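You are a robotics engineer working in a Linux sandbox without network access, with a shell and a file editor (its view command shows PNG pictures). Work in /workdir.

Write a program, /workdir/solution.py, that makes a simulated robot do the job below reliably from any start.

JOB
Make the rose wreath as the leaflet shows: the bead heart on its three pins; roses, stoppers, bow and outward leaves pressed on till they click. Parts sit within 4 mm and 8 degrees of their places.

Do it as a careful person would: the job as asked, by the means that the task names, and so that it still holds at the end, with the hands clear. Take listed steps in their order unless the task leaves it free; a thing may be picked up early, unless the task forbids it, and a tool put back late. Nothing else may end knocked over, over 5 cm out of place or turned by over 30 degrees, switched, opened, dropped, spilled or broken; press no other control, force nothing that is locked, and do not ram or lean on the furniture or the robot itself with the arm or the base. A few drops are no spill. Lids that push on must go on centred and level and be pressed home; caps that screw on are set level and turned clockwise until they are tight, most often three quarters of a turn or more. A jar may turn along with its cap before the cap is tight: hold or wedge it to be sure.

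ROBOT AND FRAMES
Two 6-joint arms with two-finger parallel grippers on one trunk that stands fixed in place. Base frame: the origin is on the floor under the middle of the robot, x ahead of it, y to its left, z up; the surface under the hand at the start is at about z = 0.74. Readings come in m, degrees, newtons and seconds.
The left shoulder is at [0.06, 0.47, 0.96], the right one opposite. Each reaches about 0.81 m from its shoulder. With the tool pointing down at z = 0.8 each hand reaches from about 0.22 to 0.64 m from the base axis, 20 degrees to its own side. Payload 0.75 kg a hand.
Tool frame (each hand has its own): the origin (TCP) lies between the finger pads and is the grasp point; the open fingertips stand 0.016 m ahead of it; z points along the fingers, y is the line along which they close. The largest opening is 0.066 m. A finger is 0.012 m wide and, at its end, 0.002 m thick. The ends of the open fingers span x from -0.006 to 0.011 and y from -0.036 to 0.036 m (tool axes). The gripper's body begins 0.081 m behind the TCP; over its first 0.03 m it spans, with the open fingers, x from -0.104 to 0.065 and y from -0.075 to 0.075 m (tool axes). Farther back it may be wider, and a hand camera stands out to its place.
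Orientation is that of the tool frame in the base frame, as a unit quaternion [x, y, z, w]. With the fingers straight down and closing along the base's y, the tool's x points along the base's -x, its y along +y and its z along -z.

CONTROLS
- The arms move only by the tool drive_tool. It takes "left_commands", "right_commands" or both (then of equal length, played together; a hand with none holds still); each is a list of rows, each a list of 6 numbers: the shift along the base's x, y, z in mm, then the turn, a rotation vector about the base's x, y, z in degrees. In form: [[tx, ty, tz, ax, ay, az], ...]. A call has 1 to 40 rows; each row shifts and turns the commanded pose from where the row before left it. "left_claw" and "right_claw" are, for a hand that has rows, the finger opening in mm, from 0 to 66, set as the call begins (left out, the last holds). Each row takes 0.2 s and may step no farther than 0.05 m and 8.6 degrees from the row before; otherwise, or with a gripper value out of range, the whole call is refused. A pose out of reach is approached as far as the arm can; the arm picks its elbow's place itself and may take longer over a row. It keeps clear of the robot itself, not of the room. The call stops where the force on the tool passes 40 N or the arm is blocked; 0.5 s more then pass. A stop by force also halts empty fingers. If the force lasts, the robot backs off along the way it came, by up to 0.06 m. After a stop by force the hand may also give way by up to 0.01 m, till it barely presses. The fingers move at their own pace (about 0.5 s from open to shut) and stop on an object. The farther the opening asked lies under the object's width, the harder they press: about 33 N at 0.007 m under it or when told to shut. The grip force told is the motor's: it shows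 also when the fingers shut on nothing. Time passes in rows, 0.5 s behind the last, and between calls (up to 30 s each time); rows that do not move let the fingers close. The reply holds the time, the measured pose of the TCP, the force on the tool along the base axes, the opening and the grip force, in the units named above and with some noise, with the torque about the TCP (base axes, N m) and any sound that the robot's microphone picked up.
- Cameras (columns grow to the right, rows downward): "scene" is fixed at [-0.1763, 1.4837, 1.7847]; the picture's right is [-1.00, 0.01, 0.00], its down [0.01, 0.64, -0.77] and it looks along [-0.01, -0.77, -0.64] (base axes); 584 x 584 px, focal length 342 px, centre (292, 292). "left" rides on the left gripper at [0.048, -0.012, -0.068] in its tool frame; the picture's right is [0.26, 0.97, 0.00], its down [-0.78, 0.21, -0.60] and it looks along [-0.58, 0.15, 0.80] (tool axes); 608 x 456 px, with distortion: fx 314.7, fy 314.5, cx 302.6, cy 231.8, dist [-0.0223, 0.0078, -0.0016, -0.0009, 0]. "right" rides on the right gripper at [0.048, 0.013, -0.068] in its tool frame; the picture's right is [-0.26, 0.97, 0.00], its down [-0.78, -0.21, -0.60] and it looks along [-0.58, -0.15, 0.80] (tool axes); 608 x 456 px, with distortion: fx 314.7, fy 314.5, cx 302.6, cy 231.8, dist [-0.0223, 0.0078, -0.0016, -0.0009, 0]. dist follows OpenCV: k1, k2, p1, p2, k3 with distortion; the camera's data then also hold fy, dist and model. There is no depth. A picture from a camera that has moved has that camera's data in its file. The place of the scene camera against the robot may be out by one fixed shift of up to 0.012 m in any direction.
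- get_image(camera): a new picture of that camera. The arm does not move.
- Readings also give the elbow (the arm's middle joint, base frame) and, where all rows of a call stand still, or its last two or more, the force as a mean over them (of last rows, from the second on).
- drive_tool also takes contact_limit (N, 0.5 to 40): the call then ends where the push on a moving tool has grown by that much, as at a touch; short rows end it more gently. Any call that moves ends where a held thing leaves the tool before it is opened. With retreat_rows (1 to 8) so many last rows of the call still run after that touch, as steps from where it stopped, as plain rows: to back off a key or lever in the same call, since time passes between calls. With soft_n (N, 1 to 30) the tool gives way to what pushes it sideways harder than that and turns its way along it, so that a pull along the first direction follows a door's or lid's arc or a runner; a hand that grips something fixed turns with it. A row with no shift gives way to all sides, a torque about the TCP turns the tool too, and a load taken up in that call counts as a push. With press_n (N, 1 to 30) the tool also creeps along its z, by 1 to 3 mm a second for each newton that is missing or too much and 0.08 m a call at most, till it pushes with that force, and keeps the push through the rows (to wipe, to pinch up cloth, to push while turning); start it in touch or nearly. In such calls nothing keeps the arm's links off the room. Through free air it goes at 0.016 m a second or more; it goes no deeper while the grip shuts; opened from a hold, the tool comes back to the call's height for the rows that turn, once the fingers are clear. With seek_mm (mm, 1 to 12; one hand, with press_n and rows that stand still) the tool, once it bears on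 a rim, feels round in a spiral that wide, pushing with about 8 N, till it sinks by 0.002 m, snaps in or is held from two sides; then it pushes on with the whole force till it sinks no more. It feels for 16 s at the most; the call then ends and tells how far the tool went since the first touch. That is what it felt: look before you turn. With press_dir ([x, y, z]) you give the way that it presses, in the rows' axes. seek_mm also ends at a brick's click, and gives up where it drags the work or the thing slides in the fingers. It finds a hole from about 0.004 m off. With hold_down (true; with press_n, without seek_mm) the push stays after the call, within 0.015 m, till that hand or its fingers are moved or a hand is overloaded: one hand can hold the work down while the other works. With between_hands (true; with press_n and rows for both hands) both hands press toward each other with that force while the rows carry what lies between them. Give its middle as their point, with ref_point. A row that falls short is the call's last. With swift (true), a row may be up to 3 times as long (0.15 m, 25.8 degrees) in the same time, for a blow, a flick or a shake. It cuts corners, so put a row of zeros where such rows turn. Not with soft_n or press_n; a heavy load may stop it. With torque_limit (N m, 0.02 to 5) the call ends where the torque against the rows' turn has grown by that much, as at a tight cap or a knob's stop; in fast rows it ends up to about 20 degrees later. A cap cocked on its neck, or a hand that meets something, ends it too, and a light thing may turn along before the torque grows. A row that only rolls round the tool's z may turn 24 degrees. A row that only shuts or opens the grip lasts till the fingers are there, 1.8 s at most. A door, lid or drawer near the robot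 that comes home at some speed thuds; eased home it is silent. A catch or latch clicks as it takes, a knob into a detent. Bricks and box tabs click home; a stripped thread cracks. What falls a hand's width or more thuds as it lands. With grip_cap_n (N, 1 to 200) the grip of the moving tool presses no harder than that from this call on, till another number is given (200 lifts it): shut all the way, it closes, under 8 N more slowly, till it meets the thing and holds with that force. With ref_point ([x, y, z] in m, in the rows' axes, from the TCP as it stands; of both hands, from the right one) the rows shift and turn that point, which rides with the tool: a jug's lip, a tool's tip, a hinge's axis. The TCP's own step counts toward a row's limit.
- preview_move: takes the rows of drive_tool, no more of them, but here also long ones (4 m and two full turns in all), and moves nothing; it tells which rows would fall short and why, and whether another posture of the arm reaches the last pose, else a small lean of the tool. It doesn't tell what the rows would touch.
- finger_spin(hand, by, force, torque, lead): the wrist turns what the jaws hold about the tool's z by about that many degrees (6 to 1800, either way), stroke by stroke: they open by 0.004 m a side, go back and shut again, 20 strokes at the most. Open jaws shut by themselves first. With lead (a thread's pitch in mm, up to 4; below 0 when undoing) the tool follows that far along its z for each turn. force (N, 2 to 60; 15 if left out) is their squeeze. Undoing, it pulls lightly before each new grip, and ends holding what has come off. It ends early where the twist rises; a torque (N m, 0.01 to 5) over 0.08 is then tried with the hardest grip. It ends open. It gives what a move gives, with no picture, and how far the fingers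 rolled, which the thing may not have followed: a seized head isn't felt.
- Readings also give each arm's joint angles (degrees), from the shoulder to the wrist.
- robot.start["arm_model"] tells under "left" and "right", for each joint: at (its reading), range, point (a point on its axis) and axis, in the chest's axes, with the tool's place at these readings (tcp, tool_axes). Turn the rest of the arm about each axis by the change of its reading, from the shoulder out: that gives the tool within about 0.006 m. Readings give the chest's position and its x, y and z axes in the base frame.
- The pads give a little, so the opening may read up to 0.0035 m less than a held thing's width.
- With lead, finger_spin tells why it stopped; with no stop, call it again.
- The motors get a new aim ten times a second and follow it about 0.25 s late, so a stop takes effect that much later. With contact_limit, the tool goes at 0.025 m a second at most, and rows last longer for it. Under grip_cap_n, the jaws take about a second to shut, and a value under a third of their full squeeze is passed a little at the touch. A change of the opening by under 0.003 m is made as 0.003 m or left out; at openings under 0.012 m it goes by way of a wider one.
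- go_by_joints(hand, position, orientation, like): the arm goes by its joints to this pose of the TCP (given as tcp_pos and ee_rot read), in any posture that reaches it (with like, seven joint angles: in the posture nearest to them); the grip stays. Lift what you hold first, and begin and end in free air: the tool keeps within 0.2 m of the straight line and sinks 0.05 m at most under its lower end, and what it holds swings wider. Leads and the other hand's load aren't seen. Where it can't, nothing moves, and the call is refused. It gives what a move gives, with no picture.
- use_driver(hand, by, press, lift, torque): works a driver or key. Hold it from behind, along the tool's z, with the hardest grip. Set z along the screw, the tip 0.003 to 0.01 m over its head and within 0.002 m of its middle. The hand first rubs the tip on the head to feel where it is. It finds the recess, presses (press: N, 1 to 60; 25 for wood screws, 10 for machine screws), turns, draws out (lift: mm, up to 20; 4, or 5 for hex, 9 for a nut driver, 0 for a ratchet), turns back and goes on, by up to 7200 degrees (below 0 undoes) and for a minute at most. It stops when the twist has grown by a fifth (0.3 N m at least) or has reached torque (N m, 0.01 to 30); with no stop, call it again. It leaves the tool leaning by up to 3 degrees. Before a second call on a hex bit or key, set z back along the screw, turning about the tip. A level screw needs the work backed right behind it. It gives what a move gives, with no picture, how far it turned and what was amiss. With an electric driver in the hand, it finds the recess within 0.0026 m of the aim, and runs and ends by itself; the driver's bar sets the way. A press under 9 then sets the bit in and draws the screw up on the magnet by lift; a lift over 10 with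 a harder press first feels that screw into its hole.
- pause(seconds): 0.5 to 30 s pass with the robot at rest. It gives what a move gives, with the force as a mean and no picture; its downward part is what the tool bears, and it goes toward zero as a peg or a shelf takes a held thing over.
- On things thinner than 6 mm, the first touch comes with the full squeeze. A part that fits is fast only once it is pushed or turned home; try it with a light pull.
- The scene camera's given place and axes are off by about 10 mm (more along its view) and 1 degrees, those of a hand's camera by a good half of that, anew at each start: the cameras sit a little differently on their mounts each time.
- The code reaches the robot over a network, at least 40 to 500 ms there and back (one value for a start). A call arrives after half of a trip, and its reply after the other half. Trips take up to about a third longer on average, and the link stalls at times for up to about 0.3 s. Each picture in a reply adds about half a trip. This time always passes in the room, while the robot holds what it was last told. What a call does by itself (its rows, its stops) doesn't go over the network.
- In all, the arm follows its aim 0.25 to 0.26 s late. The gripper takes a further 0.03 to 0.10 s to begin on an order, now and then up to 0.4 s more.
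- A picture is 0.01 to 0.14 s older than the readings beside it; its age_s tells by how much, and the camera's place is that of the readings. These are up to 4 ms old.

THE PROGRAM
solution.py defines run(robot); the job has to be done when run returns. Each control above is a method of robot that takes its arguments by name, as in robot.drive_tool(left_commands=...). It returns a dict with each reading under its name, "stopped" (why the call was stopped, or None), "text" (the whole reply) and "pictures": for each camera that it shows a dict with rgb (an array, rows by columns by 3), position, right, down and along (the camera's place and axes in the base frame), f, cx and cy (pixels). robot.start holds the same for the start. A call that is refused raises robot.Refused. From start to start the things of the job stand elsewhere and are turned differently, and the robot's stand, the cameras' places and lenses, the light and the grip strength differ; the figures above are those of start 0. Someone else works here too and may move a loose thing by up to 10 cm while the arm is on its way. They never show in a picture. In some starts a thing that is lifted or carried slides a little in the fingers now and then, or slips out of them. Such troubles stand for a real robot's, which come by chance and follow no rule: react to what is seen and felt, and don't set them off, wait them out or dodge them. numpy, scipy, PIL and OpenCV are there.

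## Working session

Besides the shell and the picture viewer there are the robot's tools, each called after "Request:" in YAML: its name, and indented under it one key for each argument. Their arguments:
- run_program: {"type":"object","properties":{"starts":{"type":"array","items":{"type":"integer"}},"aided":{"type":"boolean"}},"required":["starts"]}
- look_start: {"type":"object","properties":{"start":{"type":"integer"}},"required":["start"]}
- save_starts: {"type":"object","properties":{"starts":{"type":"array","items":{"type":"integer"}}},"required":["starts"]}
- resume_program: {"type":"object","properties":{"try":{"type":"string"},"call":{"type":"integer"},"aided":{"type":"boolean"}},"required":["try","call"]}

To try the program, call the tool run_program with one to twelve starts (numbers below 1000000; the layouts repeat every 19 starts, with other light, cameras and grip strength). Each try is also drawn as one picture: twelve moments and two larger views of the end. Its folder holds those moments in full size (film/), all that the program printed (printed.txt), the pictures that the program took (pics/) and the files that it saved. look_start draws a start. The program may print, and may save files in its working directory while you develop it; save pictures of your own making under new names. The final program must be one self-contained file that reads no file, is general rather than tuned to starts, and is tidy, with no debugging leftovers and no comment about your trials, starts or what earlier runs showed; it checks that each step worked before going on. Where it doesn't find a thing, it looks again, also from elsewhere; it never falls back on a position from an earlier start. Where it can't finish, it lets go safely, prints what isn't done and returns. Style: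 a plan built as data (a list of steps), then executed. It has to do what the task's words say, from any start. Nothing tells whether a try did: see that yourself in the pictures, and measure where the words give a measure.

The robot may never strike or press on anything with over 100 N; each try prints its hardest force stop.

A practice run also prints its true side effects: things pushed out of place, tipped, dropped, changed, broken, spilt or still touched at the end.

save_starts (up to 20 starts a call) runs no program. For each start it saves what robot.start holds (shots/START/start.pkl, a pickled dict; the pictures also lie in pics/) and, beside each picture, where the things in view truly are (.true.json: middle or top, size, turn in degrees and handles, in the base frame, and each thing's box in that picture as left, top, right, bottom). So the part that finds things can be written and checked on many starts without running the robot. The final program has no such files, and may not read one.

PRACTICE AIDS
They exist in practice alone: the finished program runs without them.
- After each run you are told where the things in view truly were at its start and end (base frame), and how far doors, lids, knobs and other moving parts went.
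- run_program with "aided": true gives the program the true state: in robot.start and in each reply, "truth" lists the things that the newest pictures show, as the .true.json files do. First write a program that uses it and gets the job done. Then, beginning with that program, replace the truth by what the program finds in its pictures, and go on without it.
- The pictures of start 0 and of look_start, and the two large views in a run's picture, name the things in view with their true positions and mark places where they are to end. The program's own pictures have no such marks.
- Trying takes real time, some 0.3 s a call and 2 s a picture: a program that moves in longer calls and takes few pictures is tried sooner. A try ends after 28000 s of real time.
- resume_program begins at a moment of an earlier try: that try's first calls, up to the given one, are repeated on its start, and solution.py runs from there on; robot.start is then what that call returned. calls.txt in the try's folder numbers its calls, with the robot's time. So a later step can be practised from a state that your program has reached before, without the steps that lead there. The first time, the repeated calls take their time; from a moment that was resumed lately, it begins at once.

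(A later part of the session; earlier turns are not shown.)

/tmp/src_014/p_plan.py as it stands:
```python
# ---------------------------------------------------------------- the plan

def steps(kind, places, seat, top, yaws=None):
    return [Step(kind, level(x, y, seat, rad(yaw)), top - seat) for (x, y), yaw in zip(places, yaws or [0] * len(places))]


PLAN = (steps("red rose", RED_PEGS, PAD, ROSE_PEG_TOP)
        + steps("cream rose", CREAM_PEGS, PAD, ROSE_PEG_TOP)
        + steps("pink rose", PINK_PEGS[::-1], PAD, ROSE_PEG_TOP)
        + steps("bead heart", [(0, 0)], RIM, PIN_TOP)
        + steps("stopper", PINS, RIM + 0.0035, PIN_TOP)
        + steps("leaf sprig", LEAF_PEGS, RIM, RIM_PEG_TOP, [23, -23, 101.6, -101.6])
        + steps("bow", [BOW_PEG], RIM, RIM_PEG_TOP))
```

```bash
cd /workdir && wc -l src/*.py && cat src/j_job.py
```

```text
   98 src/a_base.py
  174 src/b_arm.py
  117 src/c_view.py
  120 src/d_calib.py
   76 src/e_shapes.py
  237 src/f_find.py
  141 src/g_room.py
  301 src/h_bench.py
  623 src/j_job.py
   31 src/p_plan.py
 1918 total
# ---------------------------------------------------------------- handling the parts

Step = namedtuple("Step", "kind slot peg")
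Move = namedtuple("Move", "cost arm part tool spot")
RELAY_COST = 5.0
SPARE_OPENING = 0.006
ROLLS = rad(np.linspace(-13.5, 13.5, 19))
EYELETS = np.array([(x, y, 0) for x, y in PINS])

# How far a part is likely to be off, along and about three axes, after each of these things.
SHUTTING = np.array([0.002, 0.002, 0.0003, 0.005, 0.005, 0.06])
SLIDING = np.array([0.0002, 0.0002, 0.002, 0.001, 0.001, 0.001])
TIPPING = np.array([0.0005, 0.0002, 0.002, 0.005, 0.1, 0.03])
ROLLING = np.array([0.002, 0.0004, 0.0015, 0.001, 0.001, 0.0001])
PRESENTING = np.array([0.003, 0.003, 0.003, 0.001, 0.001, 0.0001])
CARRYING = np.array([0.003, 0.003, 0.003, 0.04, 0.04, 0.03])
PRESSING = np.array([0.001, 0.001, 0.0005, 0.005, 0.005, 0.2])


class Held:
    """A part in a hand. Grip is the part's pose in the tool's frame."""

    def __init__(self, arm, part, view):
        self.arm, self.part, self.first_view = arm, part, view
        self.grip = self.first_grip = self.rolled = inv(view.tool) @ part.pose
        self.roll_scores = []

    @property
    def pose(self):
        return self.arm.pose @ self.grip

    @property
    def pieces(self):
        return self.flattened(self.grip)

    @property
    def hang(self):
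        """How far the part reaches below the tool."""
        return self.arm.pose[2, 3] - apply(self.pose, np.vstack([*self.pieces, (0, 0, 0)]))[:, 2].min()

    @property
    def tilt(self):
        """How far the part has turned in the fingers since they shut."""
        return norm(turn_between(self.first_grip, self.grip))

    @property
    def there(self):
        return self.arm.read("grip_width") > 0.35 * self.part.grasp.width

    @property
    def masked(self):
        """Whether the camera looks from so far behind a sprig's socket that it sees too little of the leaves."""
        return self.part.kind == "leaf sprig" and (inv(self.first_grip) @ self.arm.mount)[0, 3] < -0.058

    def flattened(self, grip):
        """The part's shape under the squeeze of the fingers, if it lies so in them."""
        pieces, ratio = self.part.look.pieces, (self.arm.read("grip_width") + 0.0009) / self.part.grasp.width
        return pieces if pieces is BEADS else squashed(pieces, grip[1, :3], min(ratio, 1))

    def feel(self):
        if not self.there:
            raise Trouble(f"the {self.part.kind} slipped out of the fingers")

    def measure(self):
        """Find the part's exact place in the fingers as they have just shut on it."""
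        view, rose = self.first_view, self.part.look.pieces is ROSE
        sights = [Sight(view, self.pieces, self.part.look.mix)]
        result = fit(sights, self.pose, SHUTTING)
        if rose and result.quality < 0.72:
            result = best_fit([result, fit_turned(sights, self.pose, SHUTTING)])
        say("   shut", (result.pose - self.pose)[:3, 3] * 1e3, np.degrees(turn_between(self.pose, result.pose)), result.quality, "w", self.arm.read("grip_width") * 1e3, "g", self.arm.read("grasp_force"), "grip", (inv(view.tool) @ result.pose)[:3, 3] * 1e3)  #dbg
        if result.quality > 0.4:
            self.grip = self.first_grip = self.rolled = inv(view.tool) @ result.pose

    def seen_by(self, helper):
        """A view of the part by the other hand."""
        self.arm.settle()
        view = helper.look()
        hand = hand_shape(self.arm.side, self.arm.read("grip_width"))
        view.hide(cv2.dilate(view.cover(hand, self.arm.pose), disc(9)))
        return view

    def check(self, view):
        """Take up from a view how far the part has slid or tipped in the fingers. Returns how well the view agrees."""
        self.feel()
        up = self.first_grip[:3, 2]
        ahead = np.cross((0, 1, 0), up)
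        pivot = frame(np.c_[ahead, np.cross(up, ahead), up], apply(self.first_grip, (0, 0, self.part.grasp.height)))
        if self.part.grasp.heading is not None and not self.masked:
            self.read_roll(view, view.tool, ROLLING)
        slid, tipped = (self.refit(view, self.rolled, pivot, spread) for spread in (SLIDING, TIPPING))
        result = tipped if tipped.quality > slid.quality + 0.15 else slid
        say("   held", (inv(pivot) @ result.pose @ inv(self.first_grip) @ pivot)[:3, 3] * 1e3, np.degrees(turn_between(self.first_grip, result.pose)), "q", result.quality, tipped.quality, result.seen, "w", self.arm.read("grip_width") * 1e3)  #dbg
        if result.quality > 0.3:
            self.grip = result.pose
        return result.quality

    def read_roll(self, view, tool, spread):
        """Find the roll about the socket that suits all views best; each roll is squeezed differently."""
        sight, scores = Sight(view, None, self.part.look.mix), []
        grip = shifted(self.first_grip, (0, -self.first_grip[1, 3], 0))
        for roll in ROLLS:
            start = grip @ level(0, 0, 0, roll)
            sight.pieces = self.flattened(start)
            scores.append(fit([sight], tool @ start, spread, (8, 5, 3), tool @ frame(pos=grip[:3, 3])).quality)
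        self.roll_scores.append(scores)
        weights = np.exp(np.mean(self.roll_scores, 0) / 0.02)
        self.rolled = grip @ level(0, 0, 0, weights @ ROLLS / weights.sum())
        say("   roll", np.degrees(weights @ ROLLS / weights.sum()), np.round(scores, 2)[::2] if self.masked else max(scores))  #dbg

    def refit(self, view, start, pivot, spread):
        if self.part.look.pieces is ROSE:
            return follow_texture(self.first_view, self.pieces, start, view, spread, pivot)
        sights = [Sight(view, self.flattened(start), self.part.look.mix)]
        tries = {slide: fit(sights, view.tool @ start @ level(0, 0, slide, 0), spread, (8, 5, 3, 3), view.tool @ pivot)
                 for slide in (0, -0.005, 0.005, -0.01)}
        best = tries[max(tries, key=lambda slide: tries[slide].quality - 30 * abs(slide))]
        return best._replace(pose=inv(view.tool) @ best.pose)

    def under_deck(self, pose):
        """How far the part would have to come out from this pose to be clear of the robot's deck."""
        return max(DECK_EDGE + 0.005 - apply(pose, np.vstack(self.pieces))[:, 0].min(), 0)

    def cover(self, view):
        return cv2.dilate(view.cover(self.pieces, self.pose), disc(9))


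class Search:
    """The odds of where a peg truly is, against where it was seen."""

    OFFSETS = np.stack(np.meshgrid(*[np.arange(-12, 13) * 0.0005] * 2, [0.0], indexing="ij"), -1)[:, :, 0]

    def __init__(self):
        far = norm(self.OFFSETS, axis=2)
        self.odds = np.exp(-0.5 * (far / 0.001) ** 2) + 0.03 * np.exp(-0.5 * (far / 0.0025) ** 2)

    def aim(self):
        return self.OFFSETS.reshape(-1, 3)[blur(self.odds, 2).argmax()]

    def missed(self, offset):
        self.odds *= 1 - 0.85 * np.exp(-(norm(self.OFFSETS[..., :2] - offset[:2], axis=2) / 0.0014) ** 4)


class Worker(Bench):
    """Plans and carries out the steps."""

    def __init__(self, robot):
        super().__init__(robot)
        self.part = self.held = self.aim = None
        self.bad_aims, self.flaws, self.stale = [], [], True

    # -- planning

    def effort(self, arm, tools, opening, obstacles):
        """The effort at these tool poses, raised for those that are like one at which this arm has failed."""
        cost = effort(arm, tools, opening, obstacles)
        for bad in [tool for other, tool in self.bad_aims if other is arm]:
            gaps = tools - bad
            cost += 3 * ((norm(gaps[..., :3, 3], axis=-1) < 0.02) & (norm(gaps[..., :3, :3], axis=(-1, -2)) < 0.6))
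        return cost

    def efforts(self, arm, kind, poses, opening, obstacles, count):
        """For each pose of a part and each hold: the least effort, and the tool's pose for it."""
        ways, costs = holds(kind)
        tools = np.array(poses)[:, None, None] @ turns(count if is_round(kind) else 1)[:, None] @ ways
        cost = self.effort(arm, tools, opening, obstacles) + costs / 2
        return cost.min(1), np.take_along_axis(tools, cost.argmin(1)[:, None, :, None, None], 1)[:, 0]

    def choose(self, step, loose):
        """The best next move toward a step: one of these parts straight to its place, or to a spot for a new grasp."""
        kind, grasp = step.kind, GRASPS[step.kind]
        moves, picks, seat = [], {}, self.form @ step.slot
        for part in loose:
            obstacles = self.obstacles(part)
            for arm in self.arms:
                pick, tools = self.efforts(arm, kind, [part.pose], grasp.opening, obstacles, 36)
                place, ends = self.efforts(arm, kind, [seat], grasp.width + SPARE_OPENING, obstacles, 48)
                if kind == "bead heart":  # the far side stays free for the other hand to watch from
                    place[(ends - self.form)[..., 1, 3] * arm.shoulder[1] < 0] = np.inf
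                picks[part, arm] = pick[0], tools[0], place[0]
                best = (pick + place).argmin()
                moves.append(Move((pick + place).min(), arm, part, tools[0, best], None))
        if moves and min(move.cost for move in moves) > RELAY_COST + 1 and kind != "bead heart":
            moves += self.relays(kind, picks)
        move = min(moves, key=lambda move: move.cost, default=None)
        if move is None or not np.isfinite(move.cost):
            self.doubts += loose
            raise Trouble(f"no {kind} is in sight and in reach")
        return move

    def free_spots(self, kind, obstacles, front=DECK_EDGE):
        """Poses on the bare mat, clear of all else, at which a part of this kind may be put down."""
        cells = BENCH.points[::8, ::8][cv2.erode(cv2.dilate(self.bare, disc(41)), disc(77))[::8, ::8] > 0]
        cells = cells[cells[:, 0] > front]
        cells = cells[np.argsort(np.max([norm(cells - arm.shoulder[:2], axis=1) for arm in self.arms], 0))]
        poses = np.array([level(x, y, TABLE, 0) for x, y in cells])[:, None] @ turns(1 if is_round(kind) else 8)
        rims = np.vstack([circle(radius, 0.006, 12) + (x, y, 0) for x, y, radius, _ in GRASPS[kind].posts])
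        middles = np.array([(x, y, 0.006) for x, y, _, _ in GRASPS[kind].posts])
        free = obstacles.clearance(poses, np.vstack([rims, middles])) > 0.012
        free &= deck_clearance(poses, rims) > 0.012
        return poses[free][:100 if is_round(kind) else 240]

    def relays(self, kind, picks):
        grasp, obstacles, moves = GRASPS[kind], self.obstacles(), []
        spots = self.free_spots(kind, obstacles)
        if not len(spots):
            return moves
        there = {arm: self.efforts(arm, kind, spots, grasp.opening, obstacles, 18)[0] for arm in self.arms}
        onward = np.min([(there[arm] + place).min(1) for (_, arm), (_, _, place) in picks.items()], 0)
        for (part, arm), (pick, tools, _) in picks.items():
            costs = pick + there[arm] + onward[:, None]
            i, best = np.unravel_index(costs.argmin(), costs.shape)
            moves.append(Move(RELAY_COST + 0.7 * costs[i, best], arm, part, tools[best], spots[i]))
        return moves

    def best_pose(self, held, pose, opening):
        """The pose itself, or for a round part that turn of it which suits the hand best."""
        poses = pose @ turns(72 if is_round(held.part.kind) else 1)
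        costs = self.effort(held.arm, poses @ inv(held.grip), opening, self.obstacles(held.part))
        if not np.isfinite(costs.min()):
            raise Trouble(f"the {held.part.kind} can't be put there as it is held")
        return poses[costs.argmin()]

    # -- picking up and putting down

    def inspect(self, view, part):
        """Measure a loose part's pose from a near view; it may have been moved a little."""
        view.hide(self.cover(view, self.placed))
        look = part.look
        sights = [Sight(view, look.pieces, look.mix)]
        area = Area.around(part.pose[:3, 3], 0.06)
        near = [] if look.pieces is BEADS else self.candidates([view], part.kind, area, 0.45)
        for pose in [other.pose for other in near if self.is_new(other, part)][:2] + [part.pose]:
            result = fit_turned(sights, pose) if look.pieces is ROSE else fit(sights, pose)
            say("   inspect", (result.pose - part.pose)[:2, 3] * 1e3, result.quality, result.seen)  #dbg
            if result.quality > 0.6 and result.seen > 15:
                part.pose = result.pose if look.pieces is not STOPPER else frame(pos=result.pose[:3, 3])
                return
        raise Trouble(f"the {part.kind} is no longer where it was")

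    def reach_down(self, arm, tool, claw=None):
        """Bring the open fingers exactly to a pose just below them. Returns whether they got there."""
        for trust in (1, 0.6, 0.6, 0.6):
            touched = arm.nudge(tool, PINCH, trust=trust, claw=claw) or arm.read("ft_force")[2] > 15
            miss = apply(arm.pose, PINCH) - apply(tool, PINCH)
            if touched:
                arm.relax()
            if touched or norm(miss) < 0.0018:
                break
        say("   at", miss * 1e3, trust, "TOUCHED" * bool(touched))  #dbg
        return norm(miss) < 0.0045 and miss[2] < 0.0028

    def take(self, arm, part, tool):
        """Bring the open fingers down to this pose and shut them on a part."""
        self.aim, claw = (arm, tool), None
        stopped = arm.glide(raised(tool, 0.016), 0.012)
        if part.kind == "bead heart" and not stopped:  # only half shut do the fingers get down past the eyelets
            self.reach_down(arm, raised(tool, 0.004))
            claw = part.grasp.width + SPARE_OPENING
        if stopped or not self.reach_down(arm, tool, claw):
            raise Trouble(f"the fingers did not get down to the {part.kind}")
        arm.send([], rest=4, claw=0)
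        note("shut", kind=part.kind, pose=part.pose)  #dbg
        view = arm.look()
        if not 0.5 * part.grasp.width < arm.read("grip_width") < part.grasp.width + 0.003:
            raise Trouble(f"the fingers did not close on the {part.kind}")
        across = view.tool[:3, 1] * (1, 1, 0)
        part.pose = shifted(part.pose, across * (across @ (apply(view.tool, PINCH) - apply(tool, PINCH))))
        self.held = Held(arm, part, view)
        return self.held

    def pick(self, arm, part, tool):
        """Take an upright part. Returns None if it stands so far from where it was that a new plan is needed."""
        planned, self.aim = part.pose, (arm, tool)
        self.travel(arm, hover(tool), claw=part.grasp.opening)
        note("hover", kind=part.kind, pose=part.pose)  #dbg
        self.inspect(arm.look(), part)
        if norm((part.pose - planned)[:2, 3]) > 0.012:
            return None
        tool = shifted(tool, (part.pose - planned)[:3, 3]) if is_round(part.kind) else part.pose @ inv(planned) @ tool
< truncated lines 293-357 >
... pose @ turns(24 if tilt > rad(170) else 1)[:, None] @ ways
        obstacles, options = self.obstacles(part), []
        spots = (self.free_spots(part.kind, obstacles, DECK_EDGE + 0.09)[::3, None] @ turns(12)).reshape(-1, 4, 4)
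        if len(spots):
            puts = [spots[:, None] @ resting(part.kind, rot_x(end)) @ ways for end in (max(tilt - rad(100), 0), tilt)]
            efforts = {arm: [self.effort(arm, tools, part.grasp.opening, obstacles) for tools in (takes, *puts)]
                       for arm in self.arms}
            onward = RELAY_COST + np.min([(moved + turned.min(0)).min(1) for _, turned, moved in efforts.values()], 0)
            for arm, (take, turned, moved) in efforts.items():
                for tools, costs in zip(puts, (take.min(0) + turned, take.min(0) + moved + onward[:, None])):
                    i, way = np.unravel_index(costs.argmin(), costs.shape)
                    options.append((costs[i, way], arm, takes[take[:, way].argmin(), way], tools[i, way]))
        cost, *best = min(options, key=lambda option: option[0], default=[np.inf])
        say("   righting", cost, [np.degrees(np.arccos(-m[2, 2])).round() for m in best[1:]], [(m[:2, 3] * 1e3).round().tolist() for m in best[1:]])  #dbg
        if not np.isfinite(cost):
            raise Trouble(f"the {part.kind} has tipped over where no hand can right it")
        return best

    def stand_up(self, part):
        """Make sure that a part stands upright, or turn it that way. From upside down that takes two turns."""
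        pose = self.examine(part)
        part.sure = pose[2, 2] > 0.99
        if not part.sure:
            arm, take, put = self.righting(part, pose)
            self.travel(arm, hover(take), claw=part.grasp.opening)
            self.take(arm, part, take)
            self.travel(arm, raised(put, 0.04), hang=0.05)
            arm.glide(raised(put, 0.012), 0.01)
            arm.glide(raised(put, 0.002), 0.005, rest=3)
            part.pose = level(*apply(arm.pose, PINCH)[:2], TABLE, 0)
            self.let_go(arm, part.grasp.opening)

    # -- pressing on

    def lookout(self, held, seat, height):
        """Where to hold a part above its seat, so that the camera sees the seat past the part and the fingers."""
        arm, view = held.arm, held.first_view
        covered = view.cover(held.pieces, view.tool @ held.grip) | view.fingers
        room = cv2.distanceTransform(np.pad(1 - covered, 1), cv2.DIST_L2, 3)

        def merit(pose):
            pixel = view.project([raised(seat, 0.01)[:3, 3]], pose @ inv(held.grip) @ arm.mount)
            aside = norm((pose - seat)[:2, 3]) / height
            return min(sample(room, pixel)[0], 50) - 30 * aside - 1e4 * held.under_deck(pose)

        shifts = height * np.array(list(itertools.product(np.linspace(-0.6, 0.6, 9), np.linspace(-0.6, 0.6, 9), [1])))
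        return max((arm.eased(shifted(seat, shift) @ inv(held.grip), 26) @ held.grip for shift in shifts), key=merit)

    def call_helper(self, arm, point, lean, far):
        """Bring the other hand's camera to bear on a point, while this arm stays where it is."""
        helper, = set(self.arms) - {arm}
        self.busy = set()
        self.view_from(helper, point, lean=lean, far=far, shoot=False)
        self.busy.add(arm)
        return helper

    def present(self, held):
        """Hold a sprig out to the other hand's camera, to read which way its leaves point."""
        arm, side = held.arm, np.sign(held.arm.shoulder[1])
        self.travel(arm, tool_pose((0.36, 0.04 * side, 0.9), rad(-80) * side, rad(27)), hang=held.hang, rest=3)
        helper = self.call_helper(arm, apply(held.pose, (0.02, 0, 0)), 20, 0.28)
        note("presented", kind=held.part.kind, grip=held.first_grip, tool=arm.pose)  #dbg
        view = held.seen_by(helper)
        held.read_roll(view, arm.pose, PRESENTING)
        held.grip = held.rolled

    def press_on(self, held, step):
        arm, part, search = held.arm, held.part, Search()
        opening = part.grasp.width + SPARE_OPENING
        if held.masked:
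            self.present(held)
        for _ in range(3):
            slot = inv(self.form) @ self.best_pose(held, self.form @ step.slot, opening)
            self.aim = arm, self.form @ slot @ inv(held.grip)
            views = [self.carry(held, self.lookout(held, self.form @ slot, step.peg + gap)) for gap in (0.1, 0.038)]
            if not self.locate_form(views, slot, part):
                raise Trouble("the form is no longer where it was")
            if self.thread(held, self.form @ slot, step.peg, search):
                self.press(held, self.form @ slot)
            arm.relax()
            if "snap" in arm.sounds:
                part.slot = slot
                if is_round(part.kind):
                    self.draw_home(held)
                self.let_go(arm, opening)
                if not is_round(part.kind):
                    self.check_direction(arm, part)
                return
        raise Trouble(f"the {part.kind} did not go on its peg")

    def draw_home(self, held):
        """Pressing makes the form creep. Draw it toward its home by the part that has just clicked on."""
        arm, start = held.arm, held.pose
        back = (self.form_home @ held.part.slot - start)[:3, 3] * (1, 1, 0)
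        if norm(back) > 0.004:
            goal = shifted(arm.pose, back * (min(norm(back), 0.012) + 0.004) / norm(back))
            if arm.margin(goal) > 0.15:
                arm.glide(goal, 0.004, rest=3)
                self.form = shifted(self.form, (held.pose - start)[:3, 3] * (1, 1, 0))
                say("   drawn", back * 1e3, (held.pose - start)[:3, 3] * 1e3)  #dbg

    def check_direction(self, arm, part):
        """See which way a part points on its peg. Once it has clicked it no longer turns, so a flaw is only noted."""
        arm.send([], claw=0.066)
        note("left", kind=part.kind, slot=part.slot)  #dbg
        view = arm.look()
        self.locate_form([view], part.slot)
        seat = self.place_of(part)
        view.hide(self.cover(view, self.others(part)))
        result = fit([Sight(view, part.look.pieces, part.look.mix)], seat, PRESSING)
        turn = np.degrees(abs(yaw_of(inv(result.pose) @ seat)))
        say("   points", turn, (result.pose - seat)[:3, 3] * 1e3, "q", result.quality, result.seen)  #dbg
        if turn > 8 and result.quality > 0.45:
            self.flaws.append(f"a {part.kind} points {turn:.0f} degrees off")

    def thread(self, held, seat, peg, search):
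        """Dab a part on the peg till its socket takes it. Peg is the height of the peg's top over the seat."""
        arm, mouth = held.arm, held.grip[:3, 3]
        tool = seat @ inv(held.grip)
        arm.sounds = ""
        arm.glide(raised(tool, peg + 0.016), 0.008)
        for dab in range(6):
            aim = shifted(tool, search.aim())
            arm.nudge(raised(aim, peg + 0.006), mouth, trust=0 if dab else 1)
            show("near", held, seat)  #dbg
            if norm((apply(arm.pose, mouth) - apply(aim, mouth))[:2]) > 0.003:
                arm.nudge(raised(aim, peg + 0.005), mouth)
                show("near", held, seat)  #dbg
            arm.nudge(raised(aim, peg - 0.008), mouth, rest=3, trust=0.5)
            show("in", held, seat)  #dbg
            for least in (-np.inf, 0.0028):  # the joints' friction may hold back a part that has begun to enter
                if least < peg - (held.pose - seat)[2, 3] < 0.005:
                    arm.send([arm.sent + arm.load(mouth, 2.5)], rest=3)
                    show("more" if least < 0 else "again", held, seat)  #dbg
            held.feel()
            miss = (held.pose - seat)[:3, 3]
            if miss[2] < peg - 0.005:
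                return True
            search.missed(miss)
        return False

    def press(self, held, seat):
        """Push a threaded part down, harder and harder, till it clicks."""
        arm, mouth = held.arm, held.grip[:3, 3]
        drops = np.linspace(0, (held.pose - seat)[2, 3], 5)[1:]
        arm.follow([arm.steer(raised(arm.pose, -drop), mouth) for drop in drops], trust=0)
        show("down", held, seat)  #dbg
        base = arm.sent
        for force in range(4, 36, 4):
            if "snap" in arm.sounds or arm.send(np.linspace(arm.sent, base + arm.load(mouth, force), 3)[1:], rest=3):
                break
            show(f"press {force}", held, seat)  #dbg

    # -- the bead heart

    def watch(self, held, helper):
        """Measure both the heart and the form in a picture of the other hand. Returns how far off the eyelets are."""
        note("watch", grip=held.grip, tool=held.arm.pose, form=self.form)  #dbg
        view = held.seen_by(helper)
        sights, pivot = [Sight(view, BEADS, (0, 0.5, 0.5))], held.pose @ inv(held.first_grip) @ frame(pos=PINCH)
        result = fit(sights, held.pose, CARRYING, pivot=pivot)
        if result.quality < 0.5:
            starts = [pivot @ twist((0, 0, 0, *rad(turn))) @ inv(pivot) @ held.pose
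                      for turn in itertools.product((0, 8, -8), (0, 10, -10), (0, 4, -4))]
            result = best_fit(fit(sights, start, CARRYING, pivot=pivot) for start in starts)
        grip = inv(held.arm.pose) @ result.pose
        say("   watch", (grip - held.first_grip)[:3, 3] * 1e3, np.degrees(turn_between(held.first_grip, grip)), "q", result.quality, result.seen)  #dbg
        if result.quality < 0.35:
            raise Trouble("the bead heart is not where the hand should hold it")
        held.grip = grip
        if held.tilt > rad(7):
            raise Trouble("the bead heart tips in the fingers")
        view.hide(held.cover(view))
        if not self.locate_form([view], np.eye(4), held.part):
            raise Trouble("the form is no longer where it was")
        say("     seen", self.eyelet_misses(held) * 1e3)  #dbg
        return self.eyelet_misses(held)

    def eyelet_misses(self, held):
        return apply(held.pose, EYELETS) - apply(raised(self.form, RIM), EYELETS)

    def lay_heart(self, held, step):
        arm, part = held.arm, held.part

        def lower(height, trust):
            goal = raised(self.form @ step.slot, height) @ inv(held.grip)
            arm.nudge(goal, apply(held.grip, EYELETS.mean(0)), rest=3, trust=trust)
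            say("     lower", height * 1e3, self.eyelet_misses(held) * 1e3, arm.reply.get(arm.side + "_mean force"))  #dbg
            held.feel()

        arm.glide(raised(arm.pose, 0.06), 0.012, rest=3)
        note("lifted", grip=held.grip)  #dbg
        if held.check(arm.look()) < 0.45 or held.tilt > rad(4):
            raise Trouble("the bead heart tips in the fingers")
        self.travel(arm, raised(self.form @ step.slot, 0.07) @ inv(held.grip), hang=held.hang + 0.03, rest=3)
        held.feel()
        self.aim = arm, self.form @ step.slot @ inv(held.grip)
        helper = self.call_helper(arm, apply(self.form, (0.01, 0.03 * np.sign(arm.shoulder[1]), 0.03)), 8, 0.29)
        self.watch(held, helper)
        for _ in range(8):
            arm.glide(raised(self.form @ step.slot, 0.045) @ inv(held.grip), 0.008)
            lower(step.peg + 0.012, 1)
            self.watch(held, helper)
            for _ in range(4):
                lower(step.peg + 0.006, 0.6)
                if norm(self.eyelet_misses(held)[:, :2], axis=1).max() < 0.002:
                    break
            lower(step.peg - 0.009, 0.5)
            misses = self.watch(held, helper)
            if norm(misses[:, :2], axis=1).max() < 0.004 and misses[:, 2].max() < step.peg - 0.003:
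                lower(0.002, 0)
                part.pose, part.slot = held.pose, step.slot
                self.let_go(arm, part.grasp.width + SPARE_OPENING)
                held.grip = inv(arm.pose) @ part.pose
                misses = self.watch(held, helper)
                if norm(misses[:, :2], axis=1).max() > 0.004 or misses[:, 2].max() > 0.006:
                    part.pose, part.slot = held.pose, None
                return
            arm.relax()
        raise Trouble("the bead heart did not go on its pins")

    # -- a whole step

    def attempt(self, step):
        """Make one move toward a step."""
        loose = [part for part in self.parts if part.kind == step.kind and part.slot is None]
        if loose and not any(part.sure for part in loose):
            self.part = loose[0]
            self.stand_up(self.part)
            return
        move = self.choose(step, [part for part in loose if part.sure])
        say(step.kind, step.slot[:2, 3] * 1e3, move.arm.side, "from", move.part.pose[:2, 3] * 1e3, "cost", move.cost, "lean", np.degrees(np.arccos(-move.tool[2, 2])), "via", None if move.spot is None else move.spot[:2, 3] * 1e3, "call", self.robot.n)  #dbg
        self.part = move.part
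        held = self.pick(move.arm, move.part, move.tool)
        if held is None:
            return
        if move.spot is not None:
            self.set_down(held, move.spot)
        elif step.kind == "bead heart":
            self.lay_heart(held, step)
        else:
            self.press_on(held, step)

    def free_hands(self):
        """Put back what is held, open the fingers and lift them."""
        held = self.held
        if held and held.there:
            arm, tool = held.arm, held.first_view.tool
            with contextlib.suppress(Trouble):
                self.travel(arm, raised(tool, 0.03), hang=held.hang + 0.03)
                arm.glide(raised(tool, 0.002), 0.008, rest=3)
        for arm in self.busy | ({held.arm} if held else set()):
            self.let_go(arm, arm.read("grip_width") + 0.008)

    def do(self, step):
        """Bring one part to its place, whatever goes wrong on the way. Returns whether that worked."""
        for _ in range(14):
            self.part = self.aim = None
            try:
                if self.stale:
                    self.survey()
                    self.stale = False
                self.attempt(step)
            except FAULTS as trouble:
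                print(f"{step.kind}: {trouble}")
                if not isinstance(trouble, Trouble): import traceback; say(traceback.format_exc())  #dbg
                say("TROUBLE", str(trouble), "call", self.robot.n, [(a.reply["stopped"], a.sounds, a.read("grip_width"), a.pose[:3, 3].round(3).tolist()) for a in self.busy])  #dbg
                if self.aim and (not self.held or self.held.there):
                    self.bad_aims.append(self.aim)
                self.doubts += filter(None, [self.part])
                self.free_hands()
                self.stale = True
            if any(distance(part.slot, step.slot) < 0.001 for part in self.placed):
                return True
        return False


def show(tag, held, seat):  #dbg
    arm = held.arm; say("    ", tag, (held.pose - seat)[:3, 3] * 1e3, "rot", np.degrees(turn_between(seat, held.pose)).round(1), "F", np.round(arm.reply.get(arm.side + "_mean force") or 0, 1), arm.sounds)  #dbg
```

```bash
cd /workdir && cat src/p_plan.py; cat /tmp/ed.py; cat dev/final.py
```

```text
# ---------------------------------------------------------------- the plan

def steps(kind, places, seat, top, yaws=itertools.repeat(0)):
    """The steps for parts of a kind: where on the form they go, at what height, and on pegs that end at what height."""
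    return [Step(kind, level(x, y, seat, rad(yaw)), top - seat) for (x, y), yaw in zip(places, yaws)]


PLAN = (steps("red rose", RED_PEGS, PAD, ROSE_PEG_TOP)
        + steps("cream rose", CREAM_PEGS, PAD, ROSE_PEG_TOP)
        + steps("pink rose", PINK_PEGS[::-1], PAD, ROSE_PEG_TOP)
        + steps("bead heart", [(0, 0)], RIM, PIN_TOP)
        + steps("stopper", PINS, RIM + 0.0035, PIN_TOP)
        + steps("leaf sprig", LEAF_PEGS, RIM, RIM_PEG_TOP, [23, -23, 101.6, -101.6])
        + steps("bow", [BOW_PEG], RIM, RIM_PEG_TOP))


def run(robot):
    worker, left = Worker(robot), list(PLAN)
    WORKERS.append(worker)  #dbg
    try:
        worker.calibrate()
        while left and worker.do(left[0]):
            left.pop(0)
    except FAULTS as trouble:
        print(trouble)
    for arm in list(worker.busy):
        with contextlib.suppress(Trouble):
            worker.park(arm)
    undone = [f"{count} x {kind}" for kind, count in Counter(step.kind for step in left).items()] + worker.flaws
    print("Not done: " + ", ".join(undone) if undone else "The wreath is finished.")
WORKERS = []  #dbg
def sub(path,old,new,count=1):
    s=open(path).read();assert s.count(old)>=1,(path,old);assert count!=1 or s.count(old)==1,(path,old,s.count(old))
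    open(path,'w').write(s.replace(old,new))
def between(path,a,b,new):
    s=open(path).read();assert s.count(a)==1,(a,s.count(a));i=s.index(a);j=s.index(b,i+1)
    open(path,'w').write(s[:i]+new+s[j:])
import glob,re
src=''
for p in sorted(glob.glob('/workdir/src/[a-y]_*.py')):
    lines=[l for l in open(p).read().split('\n') if not l.rstrip().endswith('#dbg')]
    src+='\n'.join(lines).strip('\n')+'\n\n\n'
open('/workdir/dev/final_out.py','w').write(src.rstrip('\n')+'\n')
```

```bash
cd /workdir && sed -n 290,360p src/j_job.py; grep -n "def follow_texture" -A32 src/*.py
```

```text
        self.held = None
        arm.glide(hover(arm.pose), 0.012)

    def carry(self, held, pose):
        self.travel(held.arm, pose @ inv(held.grip), hang=max(held.hang - 0.005, 0.02))
        note("carried", kind=held.part.kind, grip=held.grip)  #dbg
        view = held.arm.look()
        held.check(view)
        view.hide(held.cover(view))
        return view

    def set_down(self, held, spot):
        arm, part = held.arm, held.part
        spot = self.best_pose(held, spot, part.grasp.opening)
        self.carry(held, raised(spot, 0.03))
        arm.glide(raised(spot, 0.012) @ inv(held.grip), 0.01)
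        for trust in (1, 0, 0):
            arm.nudge(raised(spot, -0.002) @ inv(held.grip), held.grip[:3, 3], rest=3, trust=trust)
            if (held.pose - spot)[2, 3] < 0.0015:
                break
        say("   set", (held.pose - spot)[:3, 3] * 1e3)  #dbg
        part.pose = level(*held.pose[:2, 3], TABLE, yaw_of(held.pose))
        self.let_go(arm, part.grasp.opening)

    # -- parts that have tipped over

    def examine(self, part):
        """Look at a doubtful part from three sides, and return the pose in which it rests."""
        point, views = part.middle, []
        arm = min(self.arms, key=lambda arm: norm(point - arm.shoulder))
        for turn, lean in ((0, 0), (70, 20), (-70, 20), (130, 10), (-130, 10)):
            if len(views) < 3 and point[0] - (0.08 + 0.002 * lean) * np.cos(arm.bearing(point) + rad(turn)) > DECK_EDGE:
                note("examine", kind=part.kind, point=point)  #dbg
                views += filter(None, [self.view_from(arm, point + (0, 0, 0.015), turn, lean, 0.2)])
        for view in views:
            view.hide(self.cover(view, self.others(part)))
        pose, score = lying(views, part.kind, point)
        say("EXAMINE", part.kind, point[:2] * 1e3, len(views), "tilt", np.degrees(np.arccos(pose[2, 2])), "score", score, "call", self.robot.n)  #dbg
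        if score < 0.35:
            raise Trouble(f"what was taken for a {part.kind} is none")
        if part.kind == "stopper":
            pose = lying_stopper(views, apply(pose, (0, 0, 0.0095)))
            say("   stopper", np.degrees(np.arccos(pose[2, 2])), np.degrees(np.arctan2(pose[1, 0], pose[0, 0])))  #dbg
        part.pose = level(*apply(pose, (0, 0, 0.8 * part.grasp.height))[:2], TABLE, 0)
        self.clutter = [post for post in self.clutter if norm(part.middle[:2] - post[:2]) > 0.045]
        return pose

    def righting(self, part, pose):
        """The best way to turn a part from this pose toward upright, or else to bring it where that can be done.

        Returns the arm, and its tool's poses for taking the part and for letting it go."""
        tilt, axis = np.arccos(pose[2, 2]), np.arctan2(pose[1, 0], pose[0, 0])
        point = np.maximum(apply(pose, (0, 0, part.grasp.height)), (-np.inf, -np.inf, TABLE + 0.0115))
        ways = inv(pose) @ [pinching(point, axis + rad(side), rad(lean))
                            for side in (90, -90) for lean in range(-54, 55, 6)]
        takes = pose @ turns(24 if tilt > rad(170) else 1)[:, None] @ ways
        obstacles, options = self.obstacles(part), []
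        spots = (self.free_spots(part.kind, obstacles, DECK_EDGE + 0.09)[::3, None] @ turns(12)).reshape(-1, 4, 4)
        if len(spots):
            puts = [spots[:, None] @ resting(part.kind, rot_x(end)) @ ways for end in (max(tilt - rad(100), 0), tilt)]
            efforts = {arm: [self.effort(arm, tools, part.grasp.opening, obstacles) for tools in (takes, *puts)]
                       for arm in self.arms}
            onward = RELAY_COST + np.min([(moved + turned.min(0)).min(1) for _, turned, moved in efforts.values()], 0)
            for arm, (take, turned, moved) in efforts.items():
                for tools, costs in zip(puts, (take.min(0) + turned, take.min(0) + moved + onward[:, None])):
                    i, way = np.unravel_index(costs.argmin(), costs.shape)
                    options.append((costs[i, way], arm, takes[take[:, way].argmin(), way], tools[i, way]))
        cost, *best = min(options, key=lambda option: option[0], default=[np.inf])
        say("   righting", cost, [np.degrees(np.arccos(-m[2, 2])).round() for m in best[1:]], [(m[:2, 3] * 1e3).round().tolist() for m in best[1:]])  #dbg
        if not np.isfinite(cost):
            raise Trouble(f"the {part.kind} has tipped over where no hand can right it")
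src/f_find.py:213:def follow_texture(before, pieces, grip, now, spread, pivot):
src/f_find.py-214-    """Where a held part is in the tool's frame now, by how its markings have moved since the view before."""
src/f_find.py-215-    mask = cv2.erode(before.cover(pieces, before.tool @ grip) & (1 - before.fingers), disc(15))
src/f_find.py-216-    images = texture(before), texture(now)
src/f_find.py-217-    old = cv2.goodFeaturesToTrack(images[0], 90, 0.02, 7, mask=mask, blockSize=7)
src/f_find.py-218-    if old is None or len(old) < 12:
src/f_find.py-219-        return Fit(grip, 0.0, 0)
src/f_find.py-220-    new, found, _ = cv2.calcOpticalFlowPyrLK(*images, old, None, winSize=(19, 19), maxLevel=2)
src/f_find.py-221-    to_part = inv(before.tool @ grip)
src/f_find.py-222-    eye, rays = apply(to_part, before.camera[:3, 3]), before.rays(old[:, 0]) @ to_part[:3, :3].T
src/f_find.py-223-    faces = ConvexHull(np.vstack(pieces)).equations
src/f_find.py-224-    slopes = rays @ faces[:, :3].T
src/f_find.py-225-    depths = np.where(slopes < 0, -(faces[:, :3] @ eye + faces[:, 3]) / np.minimum(slopes, -1e-9), 0).max(1) + 0.002
src/f_find.py-226-    points = apply(inv(pivot) @ grip, eye + rays * depths[:, None])
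src/f_find.py-227-
src/f_find.py-228-    def misses(x):
src/f_find.py-229-        return (now.project(apply(now.tool @ pivot @ twist(x * spread), points)) - new[:, 0]) * found
src/f_find.py-230-
src/f_find.py-231-    x = np.zeros(6)
src/f_find.py-232-    for scale in (6.0, 1.0):
src/f_find.py-233-        x = least_squares(lambda x: np.r_[misses(x).ravel() / 1.5, x], x, loss="cauchy", f_scale=scale).x
src/f_find.py-234-    agreeing = (norm(misses(x), axis=1) < 1.5) & (found[:, 0] > 0)
src/f_find.py-235-    return Fit(pivot @ twist(x * spread) @ inv(pivot) @ grip, agreeing.mean(), len(old))
src/f_find.py-236-
src/f_find.py-237-
```

```bash
cd /workdir && grep -n "held" runs/025_start77/out.txt | head -60; echo; grep -h "^ *held" runs/02[45]_start*/out.txt | head -5
```

```text
11:   held [0.01, -0.04, 0.07] [-0.01, -0.0, 0.01] q 0.53 0.54 90 w 43.3
12:   held [0.07, -0.07, -0.03] [-0.01, -0.0, 0.02] q 0.51 0.57 90 w 43.3
23:   held [0.05, -0.08, -0.1] [-0.01, -0.0, 0.02] q 0.68 0.68 90 w 43.3
24:   held [0.02, -0.08, -0.07] [-0.01, -0.0, 0.01] q 0.66 0.67 90 w 43.3
35:   held [-0.01, 0.1, 0.12] [0.0, -0.01, 0.0] q 0.44 0.47 90 w 43.3
36:   held [0.05, 0.05, -0.01] [0.0, -0.0, 0.0] q 0.42 0.42 90 w 43.3
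47:   held [-0.06, 0.0, 0.38] [0.0, -0.01, 0.01] q 0.3 0.22 90 w 43.3
48:   held [0.01, -0.05, 0.12] [-0.0, -0.0, 0.01] q 0.29 0.26 90 w 43.3
59:   held [0.36, -0.06, -0.67] [-0.01, -0.0, 0.01] q 0.33 0.37 90 w 43.3
60:   held [0.21, -0.02, -0.32] [-0.01, -0.0, 0.01] q 0.39 0.41 90 w 43.3
72:   held [0.01, -0.19, -0.12] [-0.0, 0.01, 0.01] q 0.36 0.37 90 w 43.7
73:   held [0.03, -0.19, -0.14] [0.0, 0.01, 0.0] q 0.4 0.41 90 w 43.7
85:   held [0.02, 0.01, 0.25] [0.0, -0.0, -0.01] q 0.26 0.21 90 w 43.7
86:   held [0.08, -0.02, 0.09] [-0.0, -0.0, -0.0] q 0.29 0.27 90 w 43.7
97:   held [0.01, -0.05, -0.02] [-0.0, -0.0, 0.0] q 0.66 0.64 90 w 43.3
98:   held [-0.01, -0.03, -0.01] [0.0, -0.0, -0.0] q 0.66 0.68 90 w 43.3
109:   held [-0.16, -0.13, 0.2] [-0.0, -0.01, 0.01] q 0.37 0.37 90 w 43.3
110:   held [-0.03, -0.2, 0.04] [-0.0, -0.01, 0.02] q 0.4 0.41 90 w 43.3
123:   held [0.02, 0.04, -0.11] [-0.0, -0.0, -0.01] q 0.4 0.42 90 w 43.3
124:   held [0.04, 0.06, -0.23] [-0.01, -0.01, 0.01] q 0.36 0.36 90 w 43.3
137:   held [-0.0, -0.17, -0.19] [-0.0, 0.01, -0.0] q 0.41 0.42 90 w 43.3
145:   held [1.44, -0.66, -7.4] [0.0, -0.0, -0.0] q 0.07 0.09 90 w 42.9
146:   held [1.23, -0.5, -6.99] [0.0, -0.0, -0.01] q 0.08 0.09 90 w 42.9
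166:   held [1.58, 0.23, -7.36] [-0.01, -0.0, 0.01] q 0.16 0.26 90 w 42.9
167:   held [1.7, 0.1, -7.68] [-0.01, 0.0, 0.03] q 0.18 0.32 90 w 42.9
193:   held [-0.06, -0.07, 0.0] [-0.0, 0.0, -0.01] q 0.74 0.75 229 w 12.9
215:   held [-0.06, -0.03, 0.72] [0.0, 3.6, -0.04] q 0.94 0.94 41 w 17.0
221:   held [-0.04, 0.02, 0.17] [0.0, 0.0, 0.0] q 0.87 0.89 41 w 16.6
222:   held [-0.12, 0.04, 0.48] [0.0, 0.0, 0.0] q 0.84 0.93 41 w 16.6
233:   held [-0.03, 0.05, 0.33] [-0.0, 0.0, 0.0] q 0.76 0.77 49 w 16.6
234:   held [0.07, -0.04, 0.25] [0.0, -0.0, -0.0] q 0.89 0.88 49 w 16.6
247:   held [-0.06, -0.01, 0.12] [-0.0, 0.0, 0.0] q 0.85 0.89 54 w 16.6
253:   held [0.03, 0.02, 0.92] [0.0, -0.0, -0.0] q 0.54 0.55 35 w 16.6
254:   held [-0.01, -0.01, 0.47] [0.0, 0.0, 0.0] q 0.75 0.73 36 w 16.6
266:   held [-0.06, -0.22, 0.15] [-0.31, -0.02, -1.1] q 0.85 0.89 39 w 11.1
268:   held [-0.08, -0.24, 0.2] [-0.27, -0.02, -0.96] q 0.88 0.9 39 w 11.1
282:   held [-0.07, -0.16, 0.29] [-0.01, -0.0, 0.97] q 0.87 0.89 37 w 11.1
289:   held [-0.03, 0.19, 0.26] [-0.5, -0.02, -4.05] q 0.91 0.91 24 w 10.7
291:   held [-0.05, 0.18, 0.18] [-0.51, -0.02, -4.12] q 0.9 0.91 24 w 10.7
305:   held [0.01, -1.68, -0.06] [0.01, 0.01, 4.23] q 0.87 0.87 118 w 11.1
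307:   held [-0.22, -1.91, 1.63] [0.01, 0.02, 4.67] q 0.77 0.85 121 w 10.7
321:   held [-0.09, -0.34, 0.23] [-0.22, -0.0, -0.76] q 0.83 0.86 39 w 10.7
328:   held [-0.03, 0.01, 0.92] [-0.02, -0.01, 3.47] q 0.91 0.91 23 w 11.1
330:   held [-0.05, -0.0, 0.9] [-0.02, -0.01, 3.45] q 0.9 0.9 23 w 11.1
344:   held [-1.27, -0.25, -0.73] [0.19, 0.53, -3.27] q 0.77 0.77 116 w 11.1
346:   held [-1.34, -0.25, -0.78] [0.18, 0.46, -3.23] q 0.77 0.77 117 w 11.1

   held [0.03, -0.06, -0.01] [-0.0, -0.01, 0.02] q 0.64 0.66 90 w 43.3
   held [0.02, -0.04, -0.03] [-0.0, -0.01, 0.03] q 0.61 0.63 90 w 43.3
   held [-0.03, 0.04, 0.03] [-0.0, -0.0, 0.02] q 0.64 0.63 90 w 43.5
   held [-0.06, -0.0, 0.03] [-0.0, -0.0, 0.01] q 0.64 0.67 90 w 43.5
   held [-0.06, -0.08, 0.24] [-0.0, -0.0, 0.02] q 0.37 0.38 90 w 43.3
```

```bash
cd /workdir && sed -n 138,190p runs/025_start77/out.txt | cut -c1-170; sed -n 268,292p src/j_job.py
```

```text
   set [0.07, -0.55, 0.54]
pink rose [78.0, 91.0] left from [244.07, 35.45] cost 0.3 lean 0.0 via None call 364
   inspect [-26.7, -20.7] 0.92 187
pink rose [78.0, 91.0] left from [217.37, 14.75] cost 0.38 lean 8.0 via None call 368
   inspect [-0.05, -0.32] 0.91 214
   at [-1.7, 0.3, 0.51] 1 
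   shut [0.91, 0.27, 0.28] [0.04, -0.23, -0.96] 0.81 w 43.3 g 25.5 grip [7.73, 0.02, 35.23]
   held [1.44, -0.66, -7.4] [0.0, -0.0, -0.0] q 0.07 0.09 90 w 42.9
   held [1.23, -0.5, -6.99] [0.0, -0.0, -0.01] q 0.08 0.09 90 w 42.9
   form [1.16, 0.77] -0.92 q 0.84 155
     near [-0.74, 1.73, 29.0] rot [0.3, 0.2, 0.2] F [-0.8, 1.3, 4.6] 
     in [0.19, 0.73, 28.78] rot [0.1, -0.2, 0.1] F [-4.1, 3.9, 19.2] 
     more [1.19, 0.28, 28.66] rot [-0.0, -0.5, 0.1] F [-2.8, 2.8, 20.4] 
     near [1.29, -0.05, 28.65] rot [-0.1, -0.6, 0.2] F [2.7, -2.1, 9.3] 
     in [1.76, -0.49, 28.61] rot [-0.3, -1.1, -0.1] F [-1.6, 1.8, 19.1] 
     more [1.97, -0.7, 28.61] rot [-0.3, -1.1, -0.1] F [-5.8, 6.8, 19.6] 
     near [1.79, -0.69, 28.69] rot [-0.1, -1.1, -0.1] F [4.1, -3.8, 8.8] 
     in [2.16, -1.17, 28.76] rot [-0.1, -1.4, -0.0] F [-2.6, 3.0, 18.5] 
     more [2.27, -1.47, 28.76] rot [-0.1, -1.4, -0.0] F [-2.2, 2.6, 20.7] 
     near [1.82, -1.53, 28.84] rot [-0.1, -1.5, -0.0] F [3.1, -1.9, 7.0] 
     in [1.85, -1.79, 28.67] rot [0.3, -1.7, -0.0] F [-4.7, 5.9, 18.1] 
     more [1.94, -2.2, 28.6] rot [0.1, -1.7, 0.2] F [-3.7, 6.1, 19.6] 
     near [1.07, -1.75, 28.5] rot [0.4, -1.4, 0.1] F [-0.4, 1.4, 6.5] 
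     in [1.26, -1.94, 28.42] rot [0.9, -1.6, -0.0] F [-4.7, 4.8, 18.5] 
     more [1.38, -2.4, 28.33] rot [0.8, -1.6, -0.2] F [-3.6, 5.0, 20.7] 
     near [0.85, -2.44, 28.42] rot [0.9, -1.6, -0.2] F [3.3, -3.5, 8.7] 
     in [0.98, -2.45, 28.39] rot [1.0, -1.8, -0.1] F [0.1, -1.7, 18.4] 
     more [1.05, -2.56, 28.31] rot [0.8, -1.7, -0.0] F [1.1, -2.2, 21.5] 
   held [1.58, 0.23, -7.36] [-0.01, -0.0, 0.01] q 0.16 0.26 90 w 42.9
   held [1.7, 0.1, -7.68] [-0.01, 0.0, 0.03] q 0.18 0.32 90 w 42.9
   form [-0.64, 0.38] -0.54 q 0.79 302
     near [-2.27, 0.49, 28.64] rot [0.4, 0.3, -0.0] F [-5.6, 5.0, 4.8] 
     in [-2.33, -1.3, 27.68] rot [-0.1, 0.5, -0.0] F [-9.9, 8.2, 20.0] 
     more [-1.96, -1.9, 27.9] rot [-0.2, 0.5, 0.0] F [-9.7, 7.6, 20.7] 
     near [-2.0, -2.15, 28.01] rot [-0.3, 0.6, -0.2] F [-5.7, 4.8, 8.2] 
     in [-1.94, -3.22, 27.35] rot [-0.6, 0.9, -0.2] F [-9.7, 8.5, 19.8] 
     more [-1.51, -3.64, 27.26] rot [-0.6, 0.9, -0.5] F [-10.4, 8.4, 20.8] 
     near [-1.47, -3.53, 27.58] rot [-0.5, 1.3, -0.5] F [-6.1, 4.2, 6.8] 
     near [-1.34, -3.37, 27.52] rot [-0.7, 1.6, -0.1] F [0.7, -3.0, 8.7] 
     in [-0.5, -3.69, 27.56] rot [-1.3, 1.6, -0.1] F [-5.5, 3.0, 18.9] 
     more [-0.24, -3.83, 27.56] rot [-1.2, 1.6, -0.1] F [-9.0, 5.0, 20.9] 
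     near [-0.26, -3.67, 27.69] rot [-1.2, 2.0, -0.1] F [-1.8, -1.1, 7.6] 
     near [-0.26, -3.47, 27.69] rot [-1.2, 2.0, -0.0] F [2.7, -5.3, 10.1] 
     in [0.28, -3.67, 27.68] rot [-1.4, 1.8, -0.1] F [-3.6, 0.6, 18.4] 
     more [0.5, -3.58, 27.68] rot [-1.4, 1.8, -0.4] F [-3.1, -0.7, 21.1] 
     near [0.18, -3.33, 27.79] rot [-1.3, 1.9, -0.0] F [5.3, -7.9, 9.4] 
     near [-0.58, 3.54, 24.2] rot [-0.6, 2.9, 0.3] F [0.9, -3.6, 5.5] 
     in [-1.67, 7.07, 8.45] rot [0.2, 3.1, 0.3] F [0.4, -1.2, 5.7] 
     down [-1.73, 7.2, 7.85] rot [0.1, 3.1, 0.3] F [0.8, -2.7, 15.3] snap
   drawn [2.02, -7.11, -0.0] [4.87, -1.67, -0.9]
bead heart [0.0, 0.0] left from [360.02, 331.0] cost 5.67 lean 7.0 via None call 436
   inspect [-0.91, 0.08] 0.95 244
   at [-1.1, -0.56, 0.29] 1 
        part.pose = shifted(part.pose, across * (across @ (apply(view.tool, PINCH) - apply(tool, PINCH))))
        self.held = Held(arm, part, view)
        return self.held

    def pick(self, arm, part, tool):
        """Take an upright part. Returns None if it stands so far from where it was that a new plan is needed."""
        planned, self.aim = part.pose, (arm, tool)
        self.travel(arm, hover(tool), claw=part.grasp.opening)
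        note("hover", kind=part.kind, pose=part.pose)  #dbg
        self.inspect(arm.look(), part)
        if norm((part.pose - planned)[:2, 3]) > 0.012:
            return None
        tool = shifted(tool, (part.pose - planned)[:3, 3]) if is_round(part.kind) else part.pose @ inv(planned) @ tool
        held = self.take(arm, part, tool)
        held.measure()
        if held.under_deck(held.pose):
            arm.glide(shifted(arm.pose, (held.under_deck(held.pose) + 0.003, 0, 0.01)), 0.005)
        return held

    def let_go(self, arm, opening):
        arm.relax()
        arm.send([], rest=3, claw=opening)
        self.held = None
        arm.glide(hover(arm.pose), 0.012)
```

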